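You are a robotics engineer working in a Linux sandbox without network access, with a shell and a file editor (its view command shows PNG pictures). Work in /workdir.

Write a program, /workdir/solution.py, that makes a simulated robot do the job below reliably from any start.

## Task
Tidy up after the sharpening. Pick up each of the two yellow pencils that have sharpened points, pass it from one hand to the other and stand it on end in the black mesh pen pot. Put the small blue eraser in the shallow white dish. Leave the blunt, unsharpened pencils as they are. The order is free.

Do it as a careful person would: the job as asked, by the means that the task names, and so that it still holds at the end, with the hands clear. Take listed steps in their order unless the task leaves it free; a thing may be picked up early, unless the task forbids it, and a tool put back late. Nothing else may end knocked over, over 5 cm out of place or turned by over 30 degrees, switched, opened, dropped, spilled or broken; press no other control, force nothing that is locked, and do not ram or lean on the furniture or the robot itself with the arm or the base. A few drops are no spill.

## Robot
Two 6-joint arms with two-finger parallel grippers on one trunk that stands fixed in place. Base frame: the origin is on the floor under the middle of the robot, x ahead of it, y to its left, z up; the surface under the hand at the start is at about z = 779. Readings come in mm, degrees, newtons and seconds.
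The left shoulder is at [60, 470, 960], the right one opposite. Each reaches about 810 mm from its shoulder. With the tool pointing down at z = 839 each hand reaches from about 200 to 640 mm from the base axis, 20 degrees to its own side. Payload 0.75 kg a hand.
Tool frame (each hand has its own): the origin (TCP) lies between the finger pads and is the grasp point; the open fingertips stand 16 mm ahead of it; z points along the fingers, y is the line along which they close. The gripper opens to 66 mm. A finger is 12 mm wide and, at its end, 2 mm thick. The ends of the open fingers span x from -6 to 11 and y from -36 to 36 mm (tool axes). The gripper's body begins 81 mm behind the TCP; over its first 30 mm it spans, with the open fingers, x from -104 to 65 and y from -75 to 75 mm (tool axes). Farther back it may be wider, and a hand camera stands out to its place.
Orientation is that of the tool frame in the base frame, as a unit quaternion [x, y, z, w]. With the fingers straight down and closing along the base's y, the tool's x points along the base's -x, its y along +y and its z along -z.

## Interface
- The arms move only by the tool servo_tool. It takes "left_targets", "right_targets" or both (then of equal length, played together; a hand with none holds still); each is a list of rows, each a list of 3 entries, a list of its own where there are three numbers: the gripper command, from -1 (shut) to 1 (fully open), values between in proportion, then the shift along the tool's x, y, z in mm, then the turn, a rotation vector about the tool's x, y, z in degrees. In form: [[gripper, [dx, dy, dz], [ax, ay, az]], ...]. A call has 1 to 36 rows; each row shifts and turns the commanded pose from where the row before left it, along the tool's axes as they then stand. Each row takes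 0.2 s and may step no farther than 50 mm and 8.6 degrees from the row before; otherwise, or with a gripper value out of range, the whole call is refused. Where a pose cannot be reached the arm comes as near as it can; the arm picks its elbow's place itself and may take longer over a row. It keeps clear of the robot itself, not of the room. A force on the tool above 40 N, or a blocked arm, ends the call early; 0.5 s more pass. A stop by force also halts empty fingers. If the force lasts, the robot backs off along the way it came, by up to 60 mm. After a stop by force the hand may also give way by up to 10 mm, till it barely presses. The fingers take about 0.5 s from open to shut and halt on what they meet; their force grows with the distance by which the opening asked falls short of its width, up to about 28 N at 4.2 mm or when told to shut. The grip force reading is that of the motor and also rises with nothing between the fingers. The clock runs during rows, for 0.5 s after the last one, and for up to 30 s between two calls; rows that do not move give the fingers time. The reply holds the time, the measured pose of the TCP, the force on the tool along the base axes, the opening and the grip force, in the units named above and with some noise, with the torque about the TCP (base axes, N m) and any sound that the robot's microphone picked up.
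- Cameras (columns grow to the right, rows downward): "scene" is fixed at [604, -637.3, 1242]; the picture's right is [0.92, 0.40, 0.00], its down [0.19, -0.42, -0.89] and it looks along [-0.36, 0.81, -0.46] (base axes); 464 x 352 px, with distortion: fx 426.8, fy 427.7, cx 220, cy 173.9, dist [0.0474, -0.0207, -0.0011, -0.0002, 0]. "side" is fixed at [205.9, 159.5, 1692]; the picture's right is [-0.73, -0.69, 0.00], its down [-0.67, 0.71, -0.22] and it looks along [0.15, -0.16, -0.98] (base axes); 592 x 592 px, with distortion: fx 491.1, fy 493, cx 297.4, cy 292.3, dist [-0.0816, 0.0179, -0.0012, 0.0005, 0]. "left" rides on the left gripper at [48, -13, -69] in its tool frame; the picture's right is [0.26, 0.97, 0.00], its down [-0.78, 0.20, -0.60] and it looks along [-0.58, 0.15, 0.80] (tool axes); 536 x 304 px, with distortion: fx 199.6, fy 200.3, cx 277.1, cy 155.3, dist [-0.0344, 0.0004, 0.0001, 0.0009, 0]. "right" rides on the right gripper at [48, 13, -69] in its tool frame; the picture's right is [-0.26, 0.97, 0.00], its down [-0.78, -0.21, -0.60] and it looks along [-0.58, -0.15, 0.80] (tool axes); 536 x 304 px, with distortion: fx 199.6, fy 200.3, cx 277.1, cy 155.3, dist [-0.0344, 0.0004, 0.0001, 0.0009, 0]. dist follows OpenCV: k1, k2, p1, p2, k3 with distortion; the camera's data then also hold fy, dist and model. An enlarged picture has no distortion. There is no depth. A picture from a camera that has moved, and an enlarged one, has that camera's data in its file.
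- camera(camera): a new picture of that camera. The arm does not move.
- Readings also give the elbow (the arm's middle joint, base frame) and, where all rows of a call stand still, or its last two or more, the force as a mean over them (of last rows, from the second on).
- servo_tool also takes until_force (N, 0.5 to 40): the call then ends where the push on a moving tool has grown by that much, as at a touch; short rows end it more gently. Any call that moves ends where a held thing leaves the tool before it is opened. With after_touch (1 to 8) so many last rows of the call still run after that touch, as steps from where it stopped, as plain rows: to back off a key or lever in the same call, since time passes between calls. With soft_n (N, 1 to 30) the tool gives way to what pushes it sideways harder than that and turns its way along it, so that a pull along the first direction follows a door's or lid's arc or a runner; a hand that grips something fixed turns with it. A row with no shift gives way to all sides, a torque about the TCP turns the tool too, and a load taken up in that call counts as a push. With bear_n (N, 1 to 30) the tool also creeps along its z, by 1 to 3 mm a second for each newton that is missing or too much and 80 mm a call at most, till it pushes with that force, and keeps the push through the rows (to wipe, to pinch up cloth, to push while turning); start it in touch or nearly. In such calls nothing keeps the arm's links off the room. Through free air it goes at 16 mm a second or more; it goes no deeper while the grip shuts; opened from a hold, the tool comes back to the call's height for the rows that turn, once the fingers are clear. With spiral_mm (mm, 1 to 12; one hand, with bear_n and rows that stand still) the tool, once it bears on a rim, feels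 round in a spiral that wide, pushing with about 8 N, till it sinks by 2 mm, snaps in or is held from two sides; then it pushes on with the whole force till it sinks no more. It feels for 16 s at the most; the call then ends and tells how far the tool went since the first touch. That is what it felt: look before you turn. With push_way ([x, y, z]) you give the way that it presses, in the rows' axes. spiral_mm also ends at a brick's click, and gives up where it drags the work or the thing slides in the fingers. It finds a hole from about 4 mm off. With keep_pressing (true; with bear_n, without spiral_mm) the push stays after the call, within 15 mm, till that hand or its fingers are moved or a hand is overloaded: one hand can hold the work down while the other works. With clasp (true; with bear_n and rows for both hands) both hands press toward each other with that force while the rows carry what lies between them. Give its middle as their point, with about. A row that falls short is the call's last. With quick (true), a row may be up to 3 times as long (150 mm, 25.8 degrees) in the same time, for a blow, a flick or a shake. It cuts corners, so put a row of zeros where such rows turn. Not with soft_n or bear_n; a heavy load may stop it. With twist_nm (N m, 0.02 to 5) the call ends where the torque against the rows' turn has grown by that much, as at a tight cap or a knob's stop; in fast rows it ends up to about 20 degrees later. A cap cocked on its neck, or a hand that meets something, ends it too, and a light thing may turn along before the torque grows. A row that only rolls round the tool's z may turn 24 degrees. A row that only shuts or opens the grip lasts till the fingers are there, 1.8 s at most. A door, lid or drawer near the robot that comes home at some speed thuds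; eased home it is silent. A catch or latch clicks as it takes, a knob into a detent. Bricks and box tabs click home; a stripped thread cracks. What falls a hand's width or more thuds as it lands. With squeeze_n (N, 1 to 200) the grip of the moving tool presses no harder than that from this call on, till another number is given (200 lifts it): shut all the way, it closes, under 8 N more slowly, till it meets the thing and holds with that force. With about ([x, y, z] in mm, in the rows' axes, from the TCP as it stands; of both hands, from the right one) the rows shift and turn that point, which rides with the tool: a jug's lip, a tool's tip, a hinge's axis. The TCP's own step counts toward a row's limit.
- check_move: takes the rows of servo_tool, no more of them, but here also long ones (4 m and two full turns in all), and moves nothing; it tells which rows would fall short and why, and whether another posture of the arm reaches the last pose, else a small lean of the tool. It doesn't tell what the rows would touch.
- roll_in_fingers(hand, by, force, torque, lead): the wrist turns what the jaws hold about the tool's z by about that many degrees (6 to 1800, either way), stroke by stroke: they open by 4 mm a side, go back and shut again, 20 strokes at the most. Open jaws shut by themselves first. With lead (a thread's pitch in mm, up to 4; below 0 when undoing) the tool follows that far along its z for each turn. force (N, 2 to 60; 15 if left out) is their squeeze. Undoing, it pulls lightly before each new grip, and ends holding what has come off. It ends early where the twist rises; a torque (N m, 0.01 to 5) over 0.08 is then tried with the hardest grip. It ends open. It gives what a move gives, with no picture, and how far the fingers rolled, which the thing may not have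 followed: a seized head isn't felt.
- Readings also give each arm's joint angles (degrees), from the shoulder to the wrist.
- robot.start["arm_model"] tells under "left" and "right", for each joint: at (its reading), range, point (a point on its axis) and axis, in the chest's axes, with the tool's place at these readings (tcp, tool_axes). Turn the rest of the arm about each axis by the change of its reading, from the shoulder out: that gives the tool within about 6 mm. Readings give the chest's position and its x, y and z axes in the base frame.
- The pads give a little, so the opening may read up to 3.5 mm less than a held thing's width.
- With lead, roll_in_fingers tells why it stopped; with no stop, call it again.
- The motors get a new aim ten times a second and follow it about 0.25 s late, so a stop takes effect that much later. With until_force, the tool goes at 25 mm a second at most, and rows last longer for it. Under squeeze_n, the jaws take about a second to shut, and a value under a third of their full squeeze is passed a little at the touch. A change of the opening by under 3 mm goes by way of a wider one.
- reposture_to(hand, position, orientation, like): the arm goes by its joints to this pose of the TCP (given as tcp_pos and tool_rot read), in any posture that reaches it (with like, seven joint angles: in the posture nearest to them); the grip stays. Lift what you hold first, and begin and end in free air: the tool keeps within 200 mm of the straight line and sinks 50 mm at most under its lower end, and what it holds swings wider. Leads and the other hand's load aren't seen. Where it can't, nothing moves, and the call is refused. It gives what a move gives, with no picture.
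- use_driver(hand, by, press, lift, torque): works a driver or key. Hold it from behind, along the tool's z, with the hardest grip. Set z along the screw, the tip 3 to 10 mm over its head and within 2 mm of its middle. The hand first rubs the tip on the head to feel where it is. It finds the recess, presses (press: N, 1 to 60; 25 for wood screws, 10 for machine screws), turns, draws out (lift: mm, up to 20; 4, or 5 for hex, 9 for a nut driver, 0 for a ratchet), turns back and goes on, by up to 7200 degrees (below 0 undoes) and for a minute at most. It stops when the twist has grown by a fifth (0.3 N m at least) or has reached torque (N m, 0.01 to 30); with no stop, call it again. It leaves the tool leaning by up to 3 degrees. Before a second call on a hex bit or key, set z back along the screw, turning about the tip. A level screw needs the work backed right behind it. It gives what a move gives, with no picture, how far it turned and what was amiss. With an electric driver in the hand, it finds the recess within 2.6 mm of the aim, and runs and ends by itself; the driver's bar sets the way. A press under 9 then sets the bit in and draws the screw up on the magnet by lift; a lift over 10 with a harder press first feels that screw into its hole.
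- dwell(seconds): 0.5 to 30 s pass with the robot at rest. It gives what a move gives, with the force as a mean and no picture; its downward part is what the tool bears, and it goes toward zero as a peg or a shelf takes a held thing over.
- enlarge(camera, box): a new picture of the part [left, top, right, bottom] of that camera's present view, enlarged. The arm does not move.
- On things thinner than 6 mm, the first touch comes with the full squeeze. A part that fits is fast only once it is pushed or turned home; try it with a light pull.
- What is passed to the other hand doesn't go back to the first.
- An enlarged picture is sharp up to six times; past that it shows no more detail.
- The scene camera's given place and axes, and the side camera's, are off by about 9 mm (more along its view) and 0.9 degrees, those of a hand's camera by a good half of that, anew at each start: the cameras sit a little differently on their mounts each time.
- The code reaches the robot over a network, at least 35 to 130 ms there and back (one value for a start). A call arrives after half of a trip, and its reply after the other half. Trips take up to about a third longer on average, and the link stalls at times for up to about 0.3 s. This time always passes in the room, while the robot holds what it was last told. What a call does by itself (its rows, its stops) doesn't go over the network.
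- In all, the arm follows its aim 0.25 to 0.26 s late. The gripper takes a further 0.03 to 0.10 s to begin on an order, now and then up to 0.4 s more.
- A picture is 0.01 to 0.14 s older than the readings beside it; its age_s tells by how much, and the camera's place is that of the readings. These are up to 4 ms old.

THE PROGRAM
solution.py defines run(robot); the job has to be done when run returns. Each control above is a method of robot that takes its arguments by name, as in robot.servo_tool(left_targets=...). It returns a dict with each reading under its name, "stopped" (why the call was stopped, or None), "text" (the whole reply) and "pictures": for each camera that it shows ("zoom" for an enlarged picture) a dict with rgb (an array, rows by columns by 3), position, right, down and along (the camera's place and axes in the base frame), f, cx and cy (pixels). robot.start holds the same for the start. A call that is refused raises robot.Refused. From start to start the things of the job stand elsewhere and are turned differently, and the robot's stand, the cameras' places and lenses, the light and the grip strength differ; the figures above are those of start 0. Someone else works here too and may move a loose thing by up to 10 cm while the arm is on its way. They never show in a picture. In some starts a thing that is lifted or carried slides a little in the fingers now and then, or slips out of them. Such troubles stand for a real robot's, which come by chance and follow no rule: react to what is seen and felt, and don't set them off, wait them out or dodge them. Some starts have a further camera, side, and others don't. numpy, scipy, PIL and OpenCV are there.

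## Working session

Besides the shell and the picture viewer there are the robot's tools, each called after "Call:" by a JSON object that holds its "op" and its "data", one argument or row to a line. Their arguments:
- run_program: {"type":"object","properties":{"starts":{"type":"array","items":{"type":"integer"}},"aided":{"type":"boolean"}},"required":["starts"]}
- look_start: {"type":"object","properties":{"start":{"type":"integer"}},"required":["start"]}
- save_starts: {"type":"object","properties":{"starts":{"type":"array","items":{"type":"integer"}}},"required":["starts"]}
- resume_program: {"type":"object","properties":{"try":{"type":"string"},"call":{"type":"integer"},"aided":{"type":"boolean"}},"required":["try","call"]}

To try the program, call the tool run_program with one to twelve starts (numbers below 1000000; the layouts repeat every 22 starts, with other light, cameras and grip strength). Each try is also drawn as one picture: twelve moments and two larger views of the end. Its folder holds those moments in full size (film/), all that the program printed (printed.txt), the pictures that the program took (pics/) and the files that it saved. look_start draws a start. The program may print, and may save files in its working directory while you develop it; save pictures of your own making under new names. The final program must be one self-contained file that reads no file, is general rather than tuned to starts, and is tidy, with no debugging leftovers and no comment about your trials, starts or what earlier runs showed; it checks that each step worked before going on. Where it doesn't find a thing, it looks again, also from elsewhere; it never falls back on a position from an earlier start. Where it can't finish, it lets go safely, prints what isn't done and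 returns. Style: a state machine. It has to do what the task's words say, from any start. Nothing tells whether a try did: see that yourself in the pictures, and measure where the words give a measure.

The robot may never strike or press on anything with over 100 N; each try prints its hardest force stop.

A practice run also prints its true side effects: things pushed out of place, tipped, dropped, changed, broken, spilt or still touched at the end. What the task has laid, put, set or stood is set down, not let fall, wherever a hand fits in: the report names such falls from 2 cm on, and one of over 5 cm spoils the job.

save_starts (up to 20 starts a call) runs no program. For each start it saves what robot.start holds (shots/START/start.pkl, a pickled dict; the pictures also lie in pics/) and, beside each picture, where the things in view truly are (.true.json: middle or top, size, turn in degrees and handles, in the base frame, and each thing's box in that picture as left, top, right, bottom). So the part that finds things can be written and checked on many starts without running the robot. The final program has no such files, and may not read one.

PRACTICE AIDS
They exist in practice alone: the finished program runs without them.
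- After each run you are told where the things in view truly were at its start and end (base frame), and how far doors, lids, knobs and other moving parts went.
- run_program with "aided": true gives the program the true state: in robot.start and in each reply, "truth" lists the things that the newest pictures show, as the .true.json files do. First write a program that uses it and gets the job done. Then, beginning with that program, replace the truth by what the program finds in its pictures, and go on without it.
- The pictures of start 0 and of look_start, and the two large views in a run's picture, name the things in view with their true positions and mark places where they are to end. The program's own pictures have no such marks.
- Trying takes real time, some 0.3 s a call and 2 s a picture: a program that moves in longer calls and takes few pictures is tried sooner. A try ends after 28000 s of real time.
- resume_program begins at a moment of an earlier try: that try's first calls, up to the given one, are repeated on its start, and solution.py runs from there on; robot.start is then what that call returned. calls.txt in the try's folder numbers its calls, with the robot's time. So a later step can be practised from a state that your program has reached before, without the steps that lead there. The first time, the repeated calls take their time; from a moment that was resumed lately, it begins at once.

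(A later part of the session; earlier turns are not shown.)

```bash
cd /workdir && cat vision.py
```

```text
import copy
import cv2
import numpy as np
from scipy import ndimage
from collections import namedtuple
from base import *

# Sizes of the things, in mm.
PENCIL_LENGTH, PENCIL_BREADTH, PAINT_LENGTH = 190.0, 7.8, 149.0
ERASER_SIZE = np.array([30.0, 17.0, 9.0])
DISH_SIZE, DISH_RIM, DISH_FLOOR = np.array([100.0, 75.0]), 20.0, 4.0
POT_RADIUS, POT_DEPTH, POT_FLOOR = 40.0, 94.0, 4.0
CREAM = np.array([1.1, 1.0, 0.83])


def white_balance(picture):
    """Gains on a camera's colours that turn the pale bench in its picture to cream."""
    pixels = np.asarray(picture["rgb"], float).reshape(-1, 3)
    pixels = pixels[pixels.max(1) < 252]
    pale = pixels[pixels.mean(1) > 0.75 * np.percentile(pixels.mean(1), 97)]
    return np.clip(CREAM / np.median(pale / pale[:, 1:2], 0), 0.8, 1.25).astype(np.float32)


class View:
    """A picture with the camera's place, axes and lens. Its colours are balanced, except where it is overexposed."""

    def __init__(self, picture, gains):
        rgb = np.asarray(picture["rgb"], np.float32)
        self.rgb = rgb * (1 + (gains - 1) * np.clip((255 - rgb[..., 1:2]) / 25, 0, 1))
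        self.rot = Rotation.from_matrix(np.array([picture[k] for k in ("right", "down", "along")], float).T).as_matrix()
        self.pos = np.array(picture["position"], float)
        self.focal = np.array([picture["f"], picture.get("fy", picture["f"])], float)
        self.centre = np.array([picture["cx"], picture["cy"]], float)
        self.dist = np.array(picture.get("dist", np.zeros(5)), float)
        self.size = np.array(self.rgb.shape[1::-1])

    def project(self, points):
        local = (np.asarray(points, float) - self.pos) @ self.rot
        flat = np.clip(local[..., :2] / np.maximum(local[..., 2:], 1e-3), -2.0, 2.0)
        x, y = flat[..., 0], flat[..., 1]
        k1, k2, p1, p2, _ = self.dist
        r2 = np.minimum(x * x + y * y, 3.0)
        gain = 1 + k1 * r2 + k2 * r2 * r2
        bent = [x * gain + 2 * p1 * x * y + p2 * (r2 + 2 * x * x), y * gain + p1 * (r2 + 2 * y * y) + 2 * p2 * x * y]
        return np.stack(bent, -1) * self.focal + self.centre

    def sees(self, points, border=0):
        pixel = self.project(points)
        return np.all((pixel >= border) & (pixel <= self.size - 1 - border), -1)

    def colours(self, points):
        return lookup(self.rgb, self.project(points))

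    def on_level(self, point, z):
        """Where the line of sight through a point meets the level z."""
        way = point - self.pos
        return self.pos + way * (z - self.pos[2]) / way[2]


class Plan:
    """A view redrawn from above, on the level of a middle point. What the view does not show is NaN."""

    def __init__(self, view, middle, half, step):
        self.view, self.step, self.z = view, step, middle[2]
        x, y = (np.arange(-h, h + step / 2, step) for h in np.broadcast_to(half, 2))
        self.grid = np.stack(np.meshgrid(x, y, [0.0]), -1)[:, :, 0] + middle
        self.rgb = view.colours(self.grid)

    def at(self, image, xy):
        return lookup(image, (xy - self.grid[0, 0, :2]) / self.step)

    def peaks(self, scores, apart, least):
        """Rows and columns of the local maxima of a map, best first."""
        tops = np.argwhere((scores == ndimage.maximum_filter(scores, int(apart / self.step) * 2 + 1)) & (scores > least))
        return [tuple(top) for top in sorted(tops, key=lambda top: -scores[tuple(top)])]


def lookup(image, pixels):
    """The image's values at any array of pixel positions; NaN outside."""
    flat = pixels.reshape(-1, 2).astype(np.float32)
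    padded = np.resize(flat, (len(flat) // 1024 + 1, 1024, 2))
    values = cv2.remap(np.float32(image), padded, None, cv2.INTER_LINEAR, borderValue=(np.nan,) * 3)
    return values.reshape((-1,) + image.shape[2:])[:len(flat)].reshape(pixels.shape[:-1] + image.shape[2:])


def best_of(score, middle, span, steps, rounds=4):
    """The parameters with the highest score, by ever finer grids round the best so far."""
    middle, span, steps = np.array(middle, float), np.array(span, float), np.broadcast_to(steps, len(span))
    for _ in range(rounds):
        axes = [np.linspace(-s, s, n) if s else [0.0] for s, n in zip(span, steps)]
        trials = middle + np.stack(np.meshgrid(*axes), -1).reshape(-1, len(span))
        scores = np.concatenate([score(part) for part in np.array_split(trials, len(trials) // 4000 + 1)])
        middle, span, steps = trials[scores.argmax()], span * 2 / (steps - 1), np.full(len(span), 5)
    return middle, float(scores.max())


def lightness(rgb):
    return np.log(rgb.mean(-1) + 20.0).astype(np.float32)


def yellowness(rgb):
    red, green, blue = np.moveaxis(rgb, -1, 0)
    return (np.minimum(red, 1.3 * green) - blue) / np.maximum(np.maximum(red, green), 45.0)


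def blueness(rgb):
    red, green, blue = np.moveaxis(rgb, -1, 0)
    return np.minimum(blue - red, 2.5 * (green - red)) / np.maximum(np.maximum(blue, green), 40.0) * (blue > 0.9 * green) * (green > 0.6 * blue)


def redness(rgb):
    return np.log((rgb[..., 0] + 15.0) / (rgb[..., 1] + 15.0))


def creaminess(rgb):
    return np.log(rgb + 15.0) @ np.float32([-1, 2, -1])


Sighting = namedtuple("Sighting", "score pos yaw")


def rounded_outline(size, radius, count=36):
    """Points round a rectangle with rounded corners, and their outward normals, as complex numbers."""
    ways = np.exp(2j * np.pi * (np.arange(count * 20) + 0.5) / (count * 20))
    core = np.asarray(size) / 2 - radius
    points = np.sign(ways.real) * core[0] + 1j * np.sign(ways.imag) * core[1] + radius * ways
    run = np.r_[0, np.cumsum(np.abs(np.diff(np.r_[points, points[0]])))]
    stations = np.arange(count) * run[-1] / count
    return np.interp(stations, run[:-1], points), np.exp(1j * np.angle(np.interp(stations, run[:-1], ways)))


POT_OUTLINE = rounded_outline([2 * POT_RADIUS - 2] * 2, POT_RADIUS - 1)
DISH_OUTLINE = rounded_outline(DISH_SIZE, 11.0, 28)


def outline_score(plan, outline, rate):
    """A scoring function for rows of (x, y, scale, yaw); rate judges the samples at offsets across the outline."""
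    points, normals = outline

    def score(rows):
        spin = np.exp(1j * np.radians(rows[:, 3:4]))
        line = rows[:, 0:1] + 1j * rows[:, 1:2] + rows[:, 2:3] * spin * points

        def across(image, offset):
            spots = line + offset * spin * normals
            return plan.at(image, np.stack([spots.real, spots.imag], -1))
        return np.nan_to_num(rate(across)).mean(-1)
    return score


def scan_outline(plan, score, yaws, least):
    """Places all over a plan where an outline scores well."""
    places = plan.grid[::3, ::3, :2]
    maps = np.array([score(np.c_[places.reshape(-1, 2), np.tile([1.0, yaw], (places.size // 2, 1))]) for yaw in yaws])
    maps = maps.reshape((-1,) + places.shape[:2])
    return [Sighting(maps.max(0)[top], plan.grid[::3, ::3][top], yaws[maps.argmax(0)[top]])
            for top in plan.peaks(maps.max(0), 14, least)[:4]]


def fit_outline(plan, score, guess, slack, swing):
    """Refine a place; the outline's apparent size tells its distance."""
    (x, y, scale, yaw), value = best_of(score, [*guess.pos[:2], 1, guess.yaw], [slack, slack, 0.14, swing], [9, 9, 11, 5])
    return Sighting(value, plan.view.pos + (np.array([x, y, plan.z]) - plan.view.pos) / scale, yaw)


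def find_pots(view, middle, half):
    """The pot's floor is a dark disc with a dark wire ring above it. The places are those of the floor's middle."""
    plan = Plan(view, middle, np.add(half, 55), 2.0)
    light = lightness(plan.rgb)
    score = outline_score(plan, POT_OUTLINE, lambda at: np.clip(2 * (at(light, 8) - np.fmax(at(light, -8), at(light, -22))), -1, 1))
    return [seen._replace(score=seen.score * min(1.0, 0.3 + 2.5 * fit_rim(view, seen.pos).score))
            for seen in scan_outline(plan, score, [0.0], 0.3)]


def fit_rim(view, floor):
    above = floor + POT_DEPTH * UP
    plan = Plan(view, above, 100, 1.0)
    light = lightness(plan.rgb)
    score = outline_score(plan, POT_OUTLINE, lambda at: np.clip(np.minimum(at(light, 5), at(light, -5)) - at(light, 0), -0.2, 0.6))
    (x, y, _, _), _ = best_of(score, [*above[:2], 1, 0], [30, 30, 0.12, 0], [25, 25, 7, 3], 1)
    return fit_outline(plan, score, Sighting(0, [x, y], 0), 4, 0)


def fit_floor(view, floor):
    plan = Plan(view, floor, 70, 1.0)
    light = lightness(plan.rgb)
    score = outline_score(plan, POT_OUTLINE, lambda at: np.clip(at(light, 3) - at(light, -3), -0.8, 0.8))
    return fit_outline(plan, score, Sighting(0, floor, 0), 10, 0)


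def likeness(one, other, middle, half):
    """How alike two views show a level patch, from -1 to 1."""
    patches = np.array([lightness(Plan(view, middle, half, 2.0).rgb).ravel() for view in (one, other)])
    return np.corrcoef(patches[:, np.isfinite(patches).all(0)])[0, 1]


def coloured_blocks(plan):
    """How strongly each place belongs to a small block that is redder or greener than what is round it."""
    red = np.nan_to_num(redness(plan.rgb)) * (np.nan_to_num(plan.rgb).max(-1) > 60)
    ground = ndimage.median_filter(red[::3, ::3], int(25 / plan.step) * 2 + 1)
    odd = np.abs(red - cv2.resize(ground, red.shape[::-1]))
    return ndimage.grey_opening(odd, int(round(9 / plan.step)))


def find_dishes(view, middle, half):
    """The dish is pale, its wall a little darker than the table, and it holds coloured blocks. The places are on the rim's level."""
    plan = Plan(view, middle, np.add(half, 70), 2.0)
    light, blocks = lightness(plan.rgb), cv2.blur(np.clip(coloured_blocks(plan) * 8 - 1, 0, 1), (7, 7))
    dim = np.clip(np.nanpercentile(light, 90) - 1.0 - light, 0, 1)
    score = outline_score(plan, DISH_OUTLINE, lambda at: np.clip(3 * (at(light, 9) - at(light, -4)), -0.6, 0.6)
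                          + 2 * at(blocks, -24) - at(blocks, 9) - 1.5 * at(dim, -12) - 1.5 * at(dim, -28))
    return scan_outline(plan, score, np.arange(0.0, 180.0, 15.0), 0.3)


def rim_rating(light, cream):
    """The dish's rim is lighter than the wall inside it and whiter than the table outside."""
    return lambda at: 1.5 * np.clip(at(light, -0.5) - at(light, -4), -0.25, 0.25) + 9 * np.clip(at(cream, 2.5) - at(cream, -1.2), -0.07, 0.07)


def fit_dish(view, guess):
    plan = Plan(view, guess.pos, 95, 0.75)
    score = outline_score(plan, DISH_OUTLINE, rim_rating(lightness(plan.rgb), cv2.GaussianBlur(creaminess(plan.rgb), (3, 3), 0)))
    (x, y, _, yaw), _ = best_of(score, [*guess.pos[:2], 1, guess.yaw], [15, 15, 0.1, 20], [15, 15, 7, 9], 1)
    return fit_outline(plan, score, Sighting(0, [x, y], yaw), 4, 5)


def tints(view):
    """Above 0 where the picture is redder than its pale ground, below 0 where it is greener."""
    red = redness(view.rgb)
    odd = red - np.median(red[view.rgb.min(-1) > 0.5 * np.nanpercentile(view.rgb, 95)])
    return np.sign(odd) * np.clip(np.abs(odd) / 0.1 - 0.9, 0, 1) * (view.rgb.max(-1) > 50)


def refind_dish(view, guess, slack, model_view, model):
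    """The dish in a view that shows a part of it, by its rim and by the blocks that an earlier, clear view showed in it."""
    def sampler(seen_in, rows):
        def sample(image, local, depth):
            spots = rows[:, 0:1] + 1j * rows[:, 1:2] + np.exp(1j * np.radians(rows[:, 3:4])) * local
            return lookup(image, seen_in.project(np.stack(np.broadcast_arrays(spots.real, spots.imag, rows[:, 2:3] - depth), -1)))
        return sample

    floor, depth = (np.arange(-42, 43, 3.5)[:, None] + 1j * np.arange(-29.75, 30, 3.5)).ravel(), DISH_RIM - DISH_FLOOR - 7
    wanted = np.nan_to_num(sampler(model_view, np.r_[model.pos, model.yaw][None])(tints(model_view), floor, depth))
    rate, tint = rim_rating(lightness(view.rgb), cv2.GaussianBlur(creaminess(view.rgb), (3, 3), 0)), tints(view)
    points, normals = DISH_OUTLINE

    def score(rows):
        sample = sampler(view, rows)
        rim, shown = rate(lambda image, offset: sample(image, points + offset * normals, 0)), sample(tint, floor, depth)
        blocks = np.nansum(shown * wanted - 0.5 * (shown - wanted) ** 2, -1) / max(np.sum(wanted ** 2), 30)
        return 1.5 * np.nan_to_num(rim).mean(-1) + blocks - 0.03 * ((rows[:, 2] - guess.pos[2]) / 4) ** 2

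    rough, _ = best_of(score, [*guess.pos, guess.yaw], [slack, slack, 0, 7], [int(slack) + 1, int(slack) + 1, 3, 5], 1)
    row, value = best_of(score, rough, [4, 4, 6, 4], [9, 9, 7, 5], 3)
    return Sighting(value, row[:3], row[3])


def free_places(view, dish):
    """For the eraser along and across the dish: its room, its place in the dish's axes and its turn."""
    plan = Plan(view, dish.pos - (DISH_RIM - DISH_FLOOR - ERASER_SIZE[2] + 2) * UP, 75, 1.0)
    local = (plan.grid - dish.pos) @ turn([0, 0, dish.yaw])
    inside = np.all(np.abs(local[..., :2]) < DISH_SIZE / 2 - 5, -1)
    red = redness(plan.rgb)
    free = inside & (np.abs(red - np.nanmedian(red[inside])) < 0.17)
    free = ndimage.binary_opening(free, iterations=2)
    room = ndimage.distance_transform_edt(free) - ndimage.distance_transform_edt(~free)
    places = []
    for swing in (0.0, 90.0):
        score = outline_score(plan, rounded_outline(ERASER_SIZE[:2] + [0, 6], 4.0), lambda at: -np.exp(-at(room, 0) / 3) - np.exp(-at(room, -8) / 3))
        (x, y, _, _), value = best_of(score, [*dish.pos[:2], 1, dish.yaw + swing], [36, 36, 0, 0], 25, 2)
        places.append((-3 * np.log(-value), (np.array([x, y, dish.pos[2]]) - dish.pos) @ turn([0, 0, dish.yaw]), swing))
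    return places


def find_erasers(view, middle, half):
    """Blue patches of about the eraser's size."""
    step = float(np.clip(np.linalg.norm(middle - view.pos) / 300, 0.5, 1.5))
    plan = Plan(view, middle, np.add(half, 25), step)
    blue = cv2.GaussianBlur(np.nan_to_num(blueness(plan.rgb)), (0, 0), 1.0 / step)
    found = []
    for top in plan.peaks(cv2.GaussianBlur(blue, (0, 0), 5 / step), 25, 0.06)[:8]:
        patches, _ = ndimage.label(blue > 0.4 * blue[top])
        inside = patches == patches[top]
        area = inside.sum() * step ** 2 / ERASER_SIZE[:2].prod()
        if patches[top] and 0.3 < area < 3.0:
            (x, y), sides, yaw = cv2.minAreaRect(plan.grid[inside][:, :2].astype(np.float32))
            if max(sides) < 2.2 * ERASER_SIZE[0]:
                found.append(Sighting(float(blue[top]) / 0.4, np.array([x, y, plan.z]), yaw + 90 * (sides[1] > sides[0])))
    return found


def eraser_ends(view, middle, way, across):
    """How far from a point, along a direction, the blue of an eraser in the fingers begins and ends."""
    s = np.arange(-40.0, 40.0, 0.5)
    blue = np.nan_to_num(blueness(view.colours(middle + s[:, None, None] * way + np.arange(-4.0, 5.0)[:, None] * across))).mean(-1)
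    return s[blue > 0.4 * blue.max()][[0, -1]] if blue.max() > 0.1 else None


def find_pencils(view, middle, half):
    """Thin yellow lines of a pencil's length."""
    plan = Plan(view, middle, np.add(half, 100), 2.0)
    yellow = np.nan_to_num(yellowness(plan.rgb))
    ridge = np.clip(yellow - ndimage.grey_opening(yellow, 9) - 0.05, 0, 0.25) / 0.25 * (yellow > 0.45)
    x, y = np.meshgrid(*[np.arange(-40, 41) * plan.step] * 2)
    yaws, maps = np.arange(0.0, 180.0, 3.0), []
    for yaw in yaws:
        along, across = (np.abs(x * way[0] + y * way[1]) for way in (level(yaw), level(yaw + 90)))
        line, flanks = (along < PAINT_LENGTH / 2) & (across < 3.5), (along < PAINT_LENGTH / 2) & (np.abs(across - 16) < 6)
        maps.append(cv2.filter2D(ridge, -1, np.float32(line / line.sum() - flanks / flanks.sum())))
    scores, found = np.max(maps, 0), []
    for top in plan.peaks(scores, 12, 0.25):
        seen = Sighting(float(scores[top]), plan.grid[top], yaws[np.argmax([one[top] for one in maps])])
        if all(line_distance(seen.pos, other.pos, level(other.yaw), 120) > 15 for other in found):
            found.append(seen)
    return found


def line_distance(points, middle, way, half):
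    return np.linalg.norm(points - middle - np.clip((points - middle) @ way, -half, half)[..., None] * way, axis=-1)


Trace = namedtuple("Trace", "strength ends beyond")


def trace_pencil(view, middle, way, slack, swing):
    """Find the paint of a pencil near a line, on the plane through that line which faces the camera."""
    across = unit(np.cross(way, middle - view.pos))
    s, t = np.arange(-170.0, 170.0), np.arange(-slack - 60, slack + 60.0, 0.75)
    rgb = view.colours(middle + s[:, None, None] * way + t[:, None] * across)
    yellow, red = (ndimage.uniform_filter(np.nan_to_num(f(rgb)), (3, 5)) for f in (yellowness, redness))
    ridge, red = (f - np.maximum(np.roll(f, 11, 1), np.roll(f, -11, 1)) for f in (yellow, red))
    weight = np.clip((PAINT_LENGTH / 2 + 50 - np.abs(s)) / 50, 0, 1)

    def along(image, rows):
        columns = (rows[:, :1] + rows[:, 1:] * s - t[0]) / 0.75
        return np.nan_to_num(lookup(image, np.stack([columns, np.broadcast_to(s - s[0], columns.shape)], -1)))

    line, _ = best_of(lambda rows: along(np.clip(ridge, 0, None) * yellow, rows) @ weight, [0, 0],
                      [slack, np.tan(np.radians(swing))], [int(slack) + 3, int(1.5 * swing) + 3])
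    yellow, ridge, red = (along(f, line[None])[0] for f in (yellow, ridge, red))
    paint = np.percentile(yellow[ridge > 0.5 * ridge.max()], 60) if ridge.max() > 0.1 else 2.0
    runs, count = ndimage.label(ndimage.binary_closing((yellow > paint - 0.19) & (ridge > 0.05), np.ones(9)))
    if count == 0 or paint < 0.5:
        return None
    first, last = np.flatnonzero(runs == 1 + np.argmax(np.bincount(runs, weight)[1:]))[[0, -1]]
    ends = np.array([middle + s[k] * way + (line[0] + line[1] * s[k]) * across for k in (first, last)])
    beyond = [np.sort(np.r_[part, np.zeros(6)])[-6] for part in (red[max(first - 24, 0):max(first - 5, 0)], red[last + 6:last + 25])]
    return Trace(float(np.median(ridge[first:last + 1])), ends, beyond)


def range_pencil(view, top, way):
    """Where the top of a pencil's paint truly is, from the width that the paint, which may be overexposed, shows just under it."""
    across = unit(np.cross(way, top - view.pos))
    t = np.arange(-14.0, 14.0, 0.05)
    profile = np.nanmedian(view.colours(top - np.arange(4.0, 24.0)[:, None, None] * way + t[:, None] * across), 0)
    slope = np.nan_to_num(np.linalg.norm(ndimage.gaussian_filter1d(np.sqrt(profile), 3, 0, order=1), axis=1))
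    runs, count = ndimage.label(ndimage.binary_closing((yellowness(profile) > 0.55) | (profile[:, 0] > 180), np.ones(30)))
    if count == 0:
        return None
    painted = t[runs == 1 + np.argmax(np.bincount(runs, np.exp(-np.abs(t) / 3))[1:])]
    slope *= (t > painted[0] - 2.5) & (t < painted[-1] + 2.5)
    edges = t[(slope == ndimage.maximum_filter1d(slope, 15)) & (slope > 0.22 * slope.max())]
    if len(edges) < 2 or not 3.5 < edges[-1] - edges[0] < 18:
        return None
    return view.pos + (top + (edges[0] + edges[-1]) / 2 * across - view.pos) * PENCIL_BREADTH / (edges[-1] - edges[0])


def cross_sights(sights):
    """Where the ends of a line truly are. Each of the two sights is an eye and two points in line with the ends."""
    planes = [(eye, np.cross(a - eye, b - eye)) for eye, a, b in sights]
    return np.array([[eye + (end - eye) * ((other - eye) @ normal) / ((end - eye) @ normal) for end in ends]
                     for (eye, *ends), (other, normal) in zip(sights, planes[::-1])])


def anchored(view, floor, rim):
    """The same view, in a frame in which the pot stands upright with the middle of its floor at the origin."""
    normal, ahead = np.cross(floor - view.pos, rim - view.pos), level(heading(rim - view.pos))
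    roll = turn(ahead * np.degrees(np.arctan(normal[2] / (normal @ np.cross(ahead, UP)))))
    view = copy.copy(view)
    view.pos, view.rot = POT_DEPTH * UP + roll @ (view.pos - rim), roll @ view.rot
    return view


def find_standing_pencils(views):
    """Yellow lines that rise from the pot's floor over its rim, in anchored views: the foot and direction of each.
    A line of double breadth is two pencils side by side."""
    scales = [view.focal[0] / np.linalg.norm(view.pos - 120 * UP) for view in views]
    paints, found = [], []
    for view, scale in zip(views, scales):
        yellow = cv2.GaussianBlur(np.nan_to_num(yellowness(view.rgb)), (0, 0), 0.7 * scale)
        ground = ndimage.grey_opening(yellow, int(28 * scale))
        paints.append(np.float32((yellow > 0.42) & (yellow > ground + 0.2)))

    def lines(rows, lengths):
        feet = np.c_[rows[:, :2], np.zeros(len(rows))]
        ways = np.c_[rows[:, 2:], np.full(len(rows), POT_DEPTH)] - feet
        return feet[:, None] + lengths[:, None] * (ways / np.linalg.norm(ways, axis=1, keepdims=True))[:, None]

    def score(rows):
        points = lines(rows, np.linspace(50, 165, 20))
        inside = np.maximum(np.hypot(*rows[:, :2].T), np.hypot(*rows[:, 2:].T)) < POT_RADIUS + 5
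        return inside * np.prod([np.nan_to_num(lookup(image, view.project(points))).mean(-1) for view, image in zip(views, blurred)], 0)

    for _ in range(2):
        blurred = [cv2.GaussianBlur(paint, (0, 0), 2.5 * scale) for paint, scale in zip(paints, scales)]
        row, value = best_of(score, np.zeros(4), np.full(4, POT_RADIUS + 2), 17, 3)
        foot, top = lines(row[None], np.array([0.0, PENCIL_LENGTH]))[0]
        way, breadths = unit(top - foot), []
        for view, paint, scale in zip(views, paints, scales):
            across = np.arange(-20.0, 20.0, 0.25)[:, None] * unit(np.cross(way, top - view.pos))
            strip = view.colours(foot + np.arange(70.0, 165.0)[:, None, None] * way + across)
            profile = np.percentile(np.nan_to_num(yellowness(strip)), 35, 0)
            ground, peak = np.percentile(profile, [20, 100])
            breadths.append(np.sum(ndimage.binary_closing(profile > ground + max(0.35 * (peak - ground), 0.12), np.ones(14))) / 4)
            cv2.line(paint, *np.round(view.project([foot, top])).astype(int).tolist(), 0.0, int(24 * scale))
        note('standing', value, foot, top, np.array(breadths)) #dev
        if value < 0.22 or min(breadths) < 3:
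            break
        found += [(foot, way)] * (1 + (max(breadths) > 1.27 * PENCIL_BREADTH))
    return found


def finger_corners(gap, back):
    """The outline of both fingers' ends in the tool's axes, from back mm behind the tips."""
    share = back / 18
    corners = np.array([[6.0 + 3.5 * share, 9.5 * share, -back], [6.0, 0, 0], [-3.9, 0, 0], [-3.9 - 6.6 * share, 1.8 * share, -back]])
    corners += [0, gap / 2, TIP]
    return np.array([corners * [1, -1, 1], corners])


def hide(view, bodies):
    """Blank out what convex bodies cover, each given by its corners."""
    mask = np.zeros(view.rgb.shape[:2], np.uint8)
    for corners in bodies:
        cv2.fillConvexPoly(mask, cv2.convexHull(np.int32(np.round(view.project(corners)))), 1)
    view.rgb[ndimage.binary_dilation(mask, iterations=3)] = np.nan


def fit_fingertips(view, brightest):
    """How far a hand camera sits from its stated place, in its own axes, from the open fingers' outline."""
    edges = np.array([[np.linspace(a, b, 10)[1:-1] for a, b in zip(side[:-1], side[1:])] for side in finger_corners(FULL_GAP, 18.0)])
    pixels = view.project(edges)
    normals = (pixels[:, :, -1] - pixels[:, :, 0])[..., ::-1] * [1, -1]
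    normals *= np.sign(np.sum(normals[:, 1] * (pixels[::-1, 1, 0] - pixels[:, 1, 0]), -1))[:, None, None]
    out = 1.5 * (normals / np.linalg.norm(normals, axis=-1, keepdims=True))[:, :, None]
    grey = cv2.GaussianBlur(np.minimum(brightest, 150), (0, 0), 0.8)

    def contrast(shifts):
        pixels = view.project(edges - (shifts @ view.rot.T)[:, None, None, None])
        return np.nan_to_num(lookup(grey, pixels + out) - lookup(grey, pixels - out)).mean(-1)
    shift, _ = best_of(lambda shifts: contrast(shifts).mean((1, 2)), [0, 0, 0], [13, 13, 24], [21, 21, 21])
    return shift, contrast(shift[None]).min()
```

```bash
cd /workdir && sed -n 1,400p task.py
```

```text
from enum import Enum, auto
from base import *
from vision import *

# Levels and the part of the bench that is searched, in the base frame.
TABLE, BOARD = 760.0, 785.0
AREA_MIDDLE, AREA_HALF = np.array([450.0, -30.0]), np.array([230.0, 340.0])
SWEEP = np.array([(470, -130), (480, -290), (330, -200), (610, -170), (340, 130), (480, 130), (610, 80), (450, 0), (300, -10), (470, 250)])
EASY_RANGE, FULL_RANGE = 670.0, 720.0
TALL_FROM_Y, OVER_TALL = 200.0, TABLE + 205    # the sharpener stands on the left, so looks there are taken from higher up

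# Places in the tool's axes.
CAMERA, PAD, TAKING_PLACE = np.array([48.0, 0.0, -69.0]), np.array([1.0, 0.0, 12.0]), np.array([0.0, 0.0, 7.0])

PENCILS_WANTED = 2
LOW_GRIP, HIGH_GRIP = -45.0, 62.0    # from the pencil's middle up to the giving and to the taking hand
TAKING_TILT, LEAN = 74.0, 13.0       # the pencil is set down leaning away from the hand, so that it settles that way
PENCIL_GAPS, ERASER_GAPS = (1.2, 10.0), (4.5, 33.0)
ERASER_TILTS = (3, 10, 17, 24, 30, 36)

Held = namedtuple("Held", "name gaps middle way")


def box_points(*spans):
    axes = [np.linspace(low, high, int((high - low) / 25) + 2) for low, high in spans]
    return np.stack(np.meshgrid(*axes), -1).reshape(-1, 3)


BODY = np.vstack([box_points((-35, 35), (-75, 75), (-180, -81)), box_points((-104, 65), (-30, 30), (-130, -81)),
                  box_points((35, 65), (-30, 30), (-81, -60)), box_points((-8, 8), (-45, 45), (-80, -15)),
                  box_points((-5, 5), (-22, 22), (-15, TIP))])


class NotFound(Trouble):
    """A whole search has come to nothing."""


class Hand(Arm):
    """An arm with its camera and what it holds."""

    def __init__(self, robot, side):
        super().__init__(robot, side)
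        self.gains = white_balance(robot.start["pictures"][side])
        self.mount = View(robot.start["pictures"][side], self.gains)
        self.mount.pos, self.mount.rot = self.rot.T @ (self.mount.pos - self.pos), self.rot.T @ self.mount.rot
        self.brightest = self.mount.rgb.mean(-1) * self.is_open()
        self.shift, self.calibrated = np.zeros(3), False
        self.home = np.array([270.0, np.sign(self.chain.shoulder[1]) * 240, 1050.0])
        self.held, self.hold_tries = None, 0

    def is_open(self):
        return self.gap > FULL_GAP - 1.5

    def holds(self, name):
        return self.held is not None and self.held.name == name

    def bearing(self, place):
        return heading(place - self.chain.shoulder)

    def range_to(self, place):
        return np.linalg.norm((place - self.chain.shoulder)[:2])

    def drawn_in(self, place, rot):
        """A place at the same height, as much nearer to the shoulder as it takes to keep the elbow well bent."""
        places = (place - back * level(self.bearing(place)) for back in range(0, 200, 10))
        return next((nearer for nearer in places if self.reaches(nearer, rot, 28.0)), place)

    def look(self):
        """A picture, with the camera's place corrected by where it sees its own fingertips."""
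        view = View(self.robot.camera(camera=self.side)["pictures"][self.side], self.gains)
        if self.is_open() and not self.calibrated:
            self.brightest = np.maximum(self.brightest, view.rgb.mean(-1))
            shift, contrast = fit_fingertips(self.mount, self.brightest)
            if contrast > 45:
                self.shift, self.calibrated = shift, True
            note('calib', self.side, shift, contrast) #dev
        self.rot = view.rot @ self.mount.rot.T
        self.pos = view.pos - self.rot @ self.mount.pos
        view.pos += view.rot @ self.shift
        bodies = list(finger_corners(self.gap, 50.0))
        if self.holds("eraser"):
            middle, way = self.held.middle, self.held.way
            ends = eraser_ends(view, self.pos + self.rot @ middle, self.rot @ way, self.rot[:, 1])
            note('eraser ends', ends, middle) #dev
            if ends is not None:
                self.held = self.held._replace(middle=middle + ends.mean() * way)
                bodies.append(np.array([middle + end * way + [0, side * (self.gap / 2 + 3), 0] for end in ends for side in (-1, 1)]))
        hide(view, [self.pos + body @ self.rot.T for body in bodies])
        keep(view) #dev
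        return view

    def enlarge(self, view, points):
        """An enlarged picture of the part of the last view that holds the points."""
        pixels = view.project(points)
        middle = np.clip((pixels.min(0) + pixels.max(0)) / 2, 30, view.size - 30)
        half = np.maximum((pixels.max(0) - pixels.min(0)) / 2, 28)
        box = np.r_[np.maximum(middle - half, 0), np.minimum(middle + half, view.size)]
        closer = View(self.robot.enlarge(camera=self.side, box=box.astype(int).tolist())["pictures"]["zoom"], self.gains)
        closer.pos += closer.rot @ self.shift
        keep(closer) #dev
        return closer

    def check_hold(self):
        if self.held and self.gap < self.held.gaps[0]:
            name, self.held = self.held.name, None
            raise Trouble(f"the {name} is not in the {self.side} hand")

    def grasp(self, name, gaps, middle, way):
        self.open_to(0.0)
        note('grasp', self.side, self.gap, self.rot.T @ (middle - self.pos), self.rot.T @ way) #dev
        if not gaps[0] < self.gap < gaps[1]:
            self.open_to(self.gap + 25)
            raise Trouble(f"the {self.side} hand did not get the {name}")
        flat = np.array([1.0, 0.0, 1.0])
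        self.held = Held(name, gaps, self.rot.T @ (middle - self.pos) * flat, unit(self.rot.T @ way * flat))
        self.hold_tries = 3

    def release(self, gap):
        self.check_hold()
        self.held = None
        self.open_to(gap)

    def back_off(self, far):
        """Draw the fingers back along their own direction, by far or by as much as the arm allows."""
        pos, rot = self.chain.pose(self.aim)
        goals = [goal for back in np.arange(far, 0, -10) if self.reaches(goal := pos - back * rot[:, 2], rot, 3.0)]
        if goals:
            self.move(goals[0], straight=True)

    def outline(self):
        """Points all over the hand and a pencil in it, in the tool's axes."""
        if self.holds("pencil"):
            return np.vstack([BODY, self.held.middle + np.linspace(-0.5, 0.5, 20)[:, None] * PENCIL_LENGTH * self.held.way])
        return BODY


class State(Enum):
    SURVEY = auto()
    CHOOSE = auto()
    PICK_PENCIL = auto()
    PASS_PENCIL = auto()
    STAND_PENCIL = auto()
    CHECK_POT = auto()
    PICK_ERASER = auto()
    PLACE_ERASER = auto()
    CHECK_DISH = auto()
    LAY_DOWN = auto()
    RECOVER = auto()
    FINISH = auto()
    END = auto()


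class Job:
    """The right hand picks things up and the left hand puts them away. Each state is a method that names the next."""

    def __init__(self, robot):
        self.robot = robot
        self.left, self.right = self.hands = Hand(robot, "left"), Hand(robot, "right")
        self.pot = self.dish = self.eraser = None
        self.pot_lost = self.pot_changed = self.eraser_done = False
        self.relayed = False     # the eraser has just been laid down for the left hand
        self.dish_view = None    # the picture in which the dish was found
        self.passed = 0          # pencils that are known to have been passed
        self.untouched = None    # the pencil that lay beside the one that was picked up
        self.lost_at = None      # where a pencil was last held
        self.standing = []       # foot and direction of the pencils in the pot, from the middle of its floor
        self.bare = []           # places where a pencil has been taken away
        self.task, self.tries = "pencil", {"pencil": 12, "eraser": 9, "recovery": 30}

    def run(self):
        state = State.SURVEY
        while state is not State.END:
            note('==', state.name) #dev
            try:
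                state = getattr(self, state.name.lower())()
            except (Trouble, self.robot.Refused) as trouble:
                print(f"{state.name}: {trouble}")
                self.tries[self.task] -= 2 * isinstance(trouble, NotFound)
                self.tries["recovery"] -= 1
                if self.tries["recovery"] < 6:
                    self.tries.update(pencil=0, eraser=0)
                state = State.RECOVER if self.tries["recovery"] > 0 else State.END
        if len(self.standing) < PENCILS_WANTED:
            print(f"Not done: {PENCILS_WANTED - len(self.standing)} of the sharpened pencils not seen standing in the pot.")
        if not self.eraser_done:
            print("Not done: the blue eraser is not seen in the dish.")

    # Moving without touching anything

    def room(self, hand, pos, rot):
        """How far a pose keeps the hand from the pot and the pencils in it."""
        if self.pot is None:
            return np.inf
        points = pos - self.pot + hand.outline() @ rot.T
        rooms = [np.maximum(np.hypot(points[:, 0], points[:, 1]) - POT_RADIUS, points[:, 2] - POT_DEPTH).min()]
        half = PENCIL_LENGTH / 2
        return min(rooms + [line_distance(points, foot + half * way, way, half).min() - 12 for foot, way in self.standing])

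    def travel(self, hand, pos, rot, **options):
        """Go to a pose, by way of a greater height where the pot is in the way."""
        here, now = hand.chain.pose(hand.aim)
        routes = []
        for lift in (0, 40, 80, 120, 160):
            top = min(here[2], pos[2]) + lift
            stops = [(hand.drawn_in(np.r_[p[:2], top], r) if top > p[2] else p, r) for p, r in ((here, now), (pos, rot))]
            ends = [hand.chain.solve(*stop, 3.0) for stop in stops]
            if ends[0] is not None and ends[1] is not None:
                room = min(self.room(hand, *hand.chain.pose(q)) for q in np.linspace(*ends, 14))
                routes.append((min(room, 22.0) - lift / 50, stops))
        for stop in max(routes, key=lambda route: route[0])[1] if routes else []:
            if min(np.linalg.norm(stop[0] - here), np.linalg.norm(stop[0] - pos)) > 1:
                hand.move(*stop)
        hand.move(pos, rot, **options)
        hand.check_hold()

    def rise(self, hand, height):
        """Straight up, drawing the hand in as far as its reach demands."""
        pos, rot = hand.chain.pose(hand.aim)
        goal = hand.drawn_in(np.r_[pos[:2], height], rot)
        if pos[2] < height and hand.reaches(goal, rot):
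            hand.move(goal, rot, straight=True)
        hand.check_hold()

    def withdraw(self, hand):
        """Out of the other hand's way and the cameras' view."""
        with_pencil = hand.holds("pencil")
        home = hand.home + 90 * with_pencil * UP
        if np.linalg.norm(hand.pos - home) > 25:
            self.rise(hand, TABLE + 290 if with_pencil else BOARD + 110)
            self.travel(hand, home, hand.facing(home, 55 if with_pencil else 25))

    def look_at(self, hand, target, yaws, distance, angle, tilts=(4, 14, 24, 34, 44)):
        """A picture with the target at a distance, and at an angle from the fingers' direction. None if no pose serves."""
        sight = CAMERA + turn([0, -angle, 0]) @ [0, 0, distance]
        for margin, yaw, tilt in itertools.product((30.0, 18.0, 8.0), yaws, tilts):
            rot = attitude(yaw, tilt)
            pos = target - rot @ sight
            pos[2] = max(pos[2], OVER_TALL * (pos[1] > TALL_FROM_Y))
            if hand.reaches(pos, rot, margin) and self.room(hand, pos, rot) > 15:
                self.travel(hand, pos, rot)
                return hand.look()
        return None

    # Finding things

    def fixed_views(self):
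        return [View(self.robot.camera(camera=name)["pictures"][name], white_balance(first))
                for name, first in self.robot.start["pictures"].items() if name not in ("left", "right")]

    def hand_for(self, hands, place):
        """The first of the hands that has a place within its range; any other of them makes way."""
        chosen = next((hand for hand in hands if hand.range_to(place) < EASY_RANGE), min(hands, key=lambda hand: hand.range_to(place)))
        for hand in hands:
            if hand is not chosen and np.linalg.norm((hand.pos - place)[:2]) < 330:
                self.withdraw(hand)
        return chosen

    def leads(self, hands, finder, z, known):
        """Likely places: the last known one, then what the fixed cameras show, then what a sweep of the hands shows."""
        if known is not None:
            yield known
        for again in (False, True):
            for hand in hands if again else []:
                self.withdraw(hand)
            found = [seen for view in self.fixed_views() for seen in finder(view, np.r_[AREA_MIDDLE, z], AREA_HALF)]
            note('leads', [(round(float(f.score), 2), f.pos[:2].round().tolist()) for f in sorted(found, key=lambda seen: -seen.score)[:4]]) #dev
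            yield from sorted(found, key=lambda seen: -seen.score)[:3]
        start = hands[0].home if known is None else known.pos
        for spot in sorted((np.r_[xy, z] for xy in SWEEP), key=lambda spot: np.linalg.norm((spot - start)[:2])):
            hand = self.hand_for(hands, spot)
            view = self.look_at(hand, spot, [hand.bearing(spot)], 340, 15)
            if view:
                yield from sorted(finder(view, spot, (150, 150)), key=lambda seen: -seen.score)[:2]

    def locate(self, name, hands, finder, z, inspect, known=None):
        """Follow the leads until a close look bears one out. Gives the hand that looked and what it saw."""
        tried = []
        for lead in self.leads(hands, finder, z, known):
            if any(np.linalg.norm(lead.pos[:2] - other) < 25 for other in tried):
                continue
            tried.append(lead.pos[:2])
            swings = [0, 25, -25]
            for _ in range(5):
                hand = self.hand_for(hands, lead.pos)
                aim, (lead, sure) = lead.pos, inspect(hand, lead, hand.bearing(lead.pos) + swings[0])
                note('inspect', name, hand.side, aim, lead, sure) #dev
                if lead is None or not sure and len(swings) == 1:
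                    break
                if not sure:
                    swings.pop(0)
                elif np.linalg.norm((lead.pos - aim)[:2]) < 28:
                    if hand.calibrated:
                        return hand, lead
                    self.calibrate(hand)
        raise NotFound(f"no {name} was found")

    def calibrate(self, hand):
        """Look about until both open fingertips have been seen against something light."""
        for spot in sorted((np.r_[xy, BOARD] for xy in SWEEP), key=hand.range_to)[:6]:
            if not hand.calibrated:
                self.look_at(hand, spot, [hand.bearing(spot)], 290, 26)
        hand.calibrated = True

    def locate_pot(self, hand):
        known = None if self.pot is None else Sighting(1.0, self.pot, 0.0)
        self.pot = self.locate("pot", [hand], find_pots, TABLE + POT_FLOOR, self.inspect_pot, known)[1].pos
        self.pot_lost = False
        self.withdraw(hand)

    def locate_dish(self):
        known, self.dish = self.dish, None
        self.dish = self.locate("dish", [self.left], find_dishes, TABLE + DISH_RIM, self.inspect_dish, known)[1]

    def inspect_pot(self, hand, lead, yaw):
        view = self.look_at(hand, lead.pos, [yaw], 370, 13, (20, 30, 40, 50))
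        found = find_pots(view, lead.pos, (120, 120)) if view else []
        seen = max(found, key=lambda seen: seen.score, default=None)
        return seen, seen and seen.score > 0.45 and fit_rim(view, seen.pos).score > 0.18

    def inspect_dish(self, hand, lead, yaw):
        place = np.r_[lead.pos[:2], TABLE + DISH_RIM]
        self.dish_view = view = self.look_at(hand, place, [yaw], 280, 14)
        found = find_dishes(view, place, (110, 110)) if view else []
        if not found or found[0].score < 0.62:
            return None, False
        seen = fit_dish(view, found[0])
        note('dish scores', found[0].score, seen.score) #dev
        return seen, seen.score > 0.5 and found[0].score + seen.score > 1.4

    def inspect_eraser(self, hand, lead, yaw):
        view = self.look_at(hand, lead.pos, [yaw], 230, 14)
        seen = max(find_erasers(view, lead.pos, (130, 130)) if view else [], key=lambda seen: seen.score, default=None)
        return seen, seen and seen.score > 0.4

    def lying_pencils(self, view, middle, half):
        """Pencils within a hand's range that are not in the pot; the clear ones near the pot score best."""
        return [seen._replace(score=min(seen.score, 0.6) - np.linalg.norm(seen.pos - self.pot) / 2000)
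                for seen in find_pencils(view, middle, half)
                if min(hand.range_to(seen.pos) for hand in self.hands) < FULL_RANGE
                and line_distance(np.r_[self.pot[:2], seen.pos[2]], seen.pos, level(seen.yaw), 120) > 25]

    def inspect_pencil(self, hand, lead, yaw):
        """A pencil counts as sharpened when its paint ends in a cone of bare wood."""
        view = self.look_at(hand, lead.pos, [yaw + wrap(lead.yaw - yaw, 180), yaw], 250, 27)
        found = self.lying_pencils(view, lead.pos, (110, 110)) if view else []
        sharpened = []
        for seen in sorted(found, key=lambda seen: np.linalg.norm(seen.pos - lead.pos))[:4]:
            trace = trace_pencil(view, seen.pos, level(seen.yaw), 12, 6)
            if trace:
                a, b = (view.on_level(end, lead.pos[2]) for end in trace.ends)
                note('pencil', seen.score, (a + b) / 2, np.linalg.norm(b - a), np.array(trace.beyond)) #dev
                if max(trace.beyond) > 0.125 and abs(np.linalg.norm(b - a) / PAINT_LENGTH - 1) < 0.25:
                    sharpened.append(Sighting(trace.strength, (a + b) / 2, heading(b - a)))
        if self.lost_at is None and len(sharpened) > 1:
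            self.untouched = sharpened[1]
        return (sharpened[0], True) if sharpened else (None, False)

    # Picking up and setting down

    def grip_options(self, hand, place, yaw, tilts):
        """Cost and tilt of each way in which the hand reaches a grip. A stretched or twisted arm and a near pot cost more."""
        for rank, tilt in enumerate(tilts):
            rot = attitude(yaw, tilt)
            pos = place - rot @ PAD
            if hand.reaches(pos + 55 * UP, rot, 14.0) and hand.reaches(pos - 25 * UP, rot, 14.0):
                twist, stretch = abs(wrap(yaw - hand.bearing(place))), max(0.0, 45 - hand.chain.spare(pos + 25 * UP, rot))
                yield 2 * rank + twist / 30 + stretch ** 2 / 40 + max(0.0, 25 - self.room(hand, pos, rot)), tilt

    def grip_pose(self, hand, choices, tilts):
        """Of the grips (cost, place, yaw), the cheapest that the hand reaches: place, yaw, tilt."""
        options = [(cost + more, place, yaw, tilt) for cost, place, yaw in choices for more, tilt in self.grip_options(hand, place, yaw, tilts)]
        note('grip pose', min(options, key=lambda option: option[0], default=None)) #dev
        return min(options, key=lambda option: option[0])[1:] if options else None

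    def hover(self, hand, place, yaw, tilt, height):
        rot = attitude(yaw, tilt)
        self.travel(hand, place - rot @ (hand.held.middle if hand.holds("eraser") else PAD) + height * UP, rot, within=2.5)

    def straddle(self, hand, grip, gap, slack, refind):
        """Bring the open fingers down on either side of a lying thing, looking on the way. Gives its place and yaw."""
        if grip is None:
            raise Trouble(f"the {hand.side} hand cannot get there")
        place, yaw, tilt = grip
        hand.grip = 2 * gap / FULL_GAP - 1
        for height in (55, 26):
            self.hover(hand, place, yaw, tilt, height)
            place, yaw = refind(hand.look(), place, yaw)
        self.hover(hand, place, yaw, tilt, 18)
        for _ in range(3):
            if not hand.touch_down(60):
                raise Trouble("the fingers met no surface")
            view = hand.look()
            pad = hand.pos + hand.rot @ PAD
            place, yaw = refind(view, np.r_[place[:2], pad[2]], yaw)
            along, across, _ = (place - pad) @ attitude(yaw)
            note('straddle', pad, np.array([along, across, wrap(yaw - heading(-hand.rot[:, 0]))])) #dev
            if abs(across) < 4 and abs(along) < slack:
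                return place, yaw
            self.rise(hand, hand.pos[2] + 20)
            self.hover(hand, place, yaw, tilt, 13)
```

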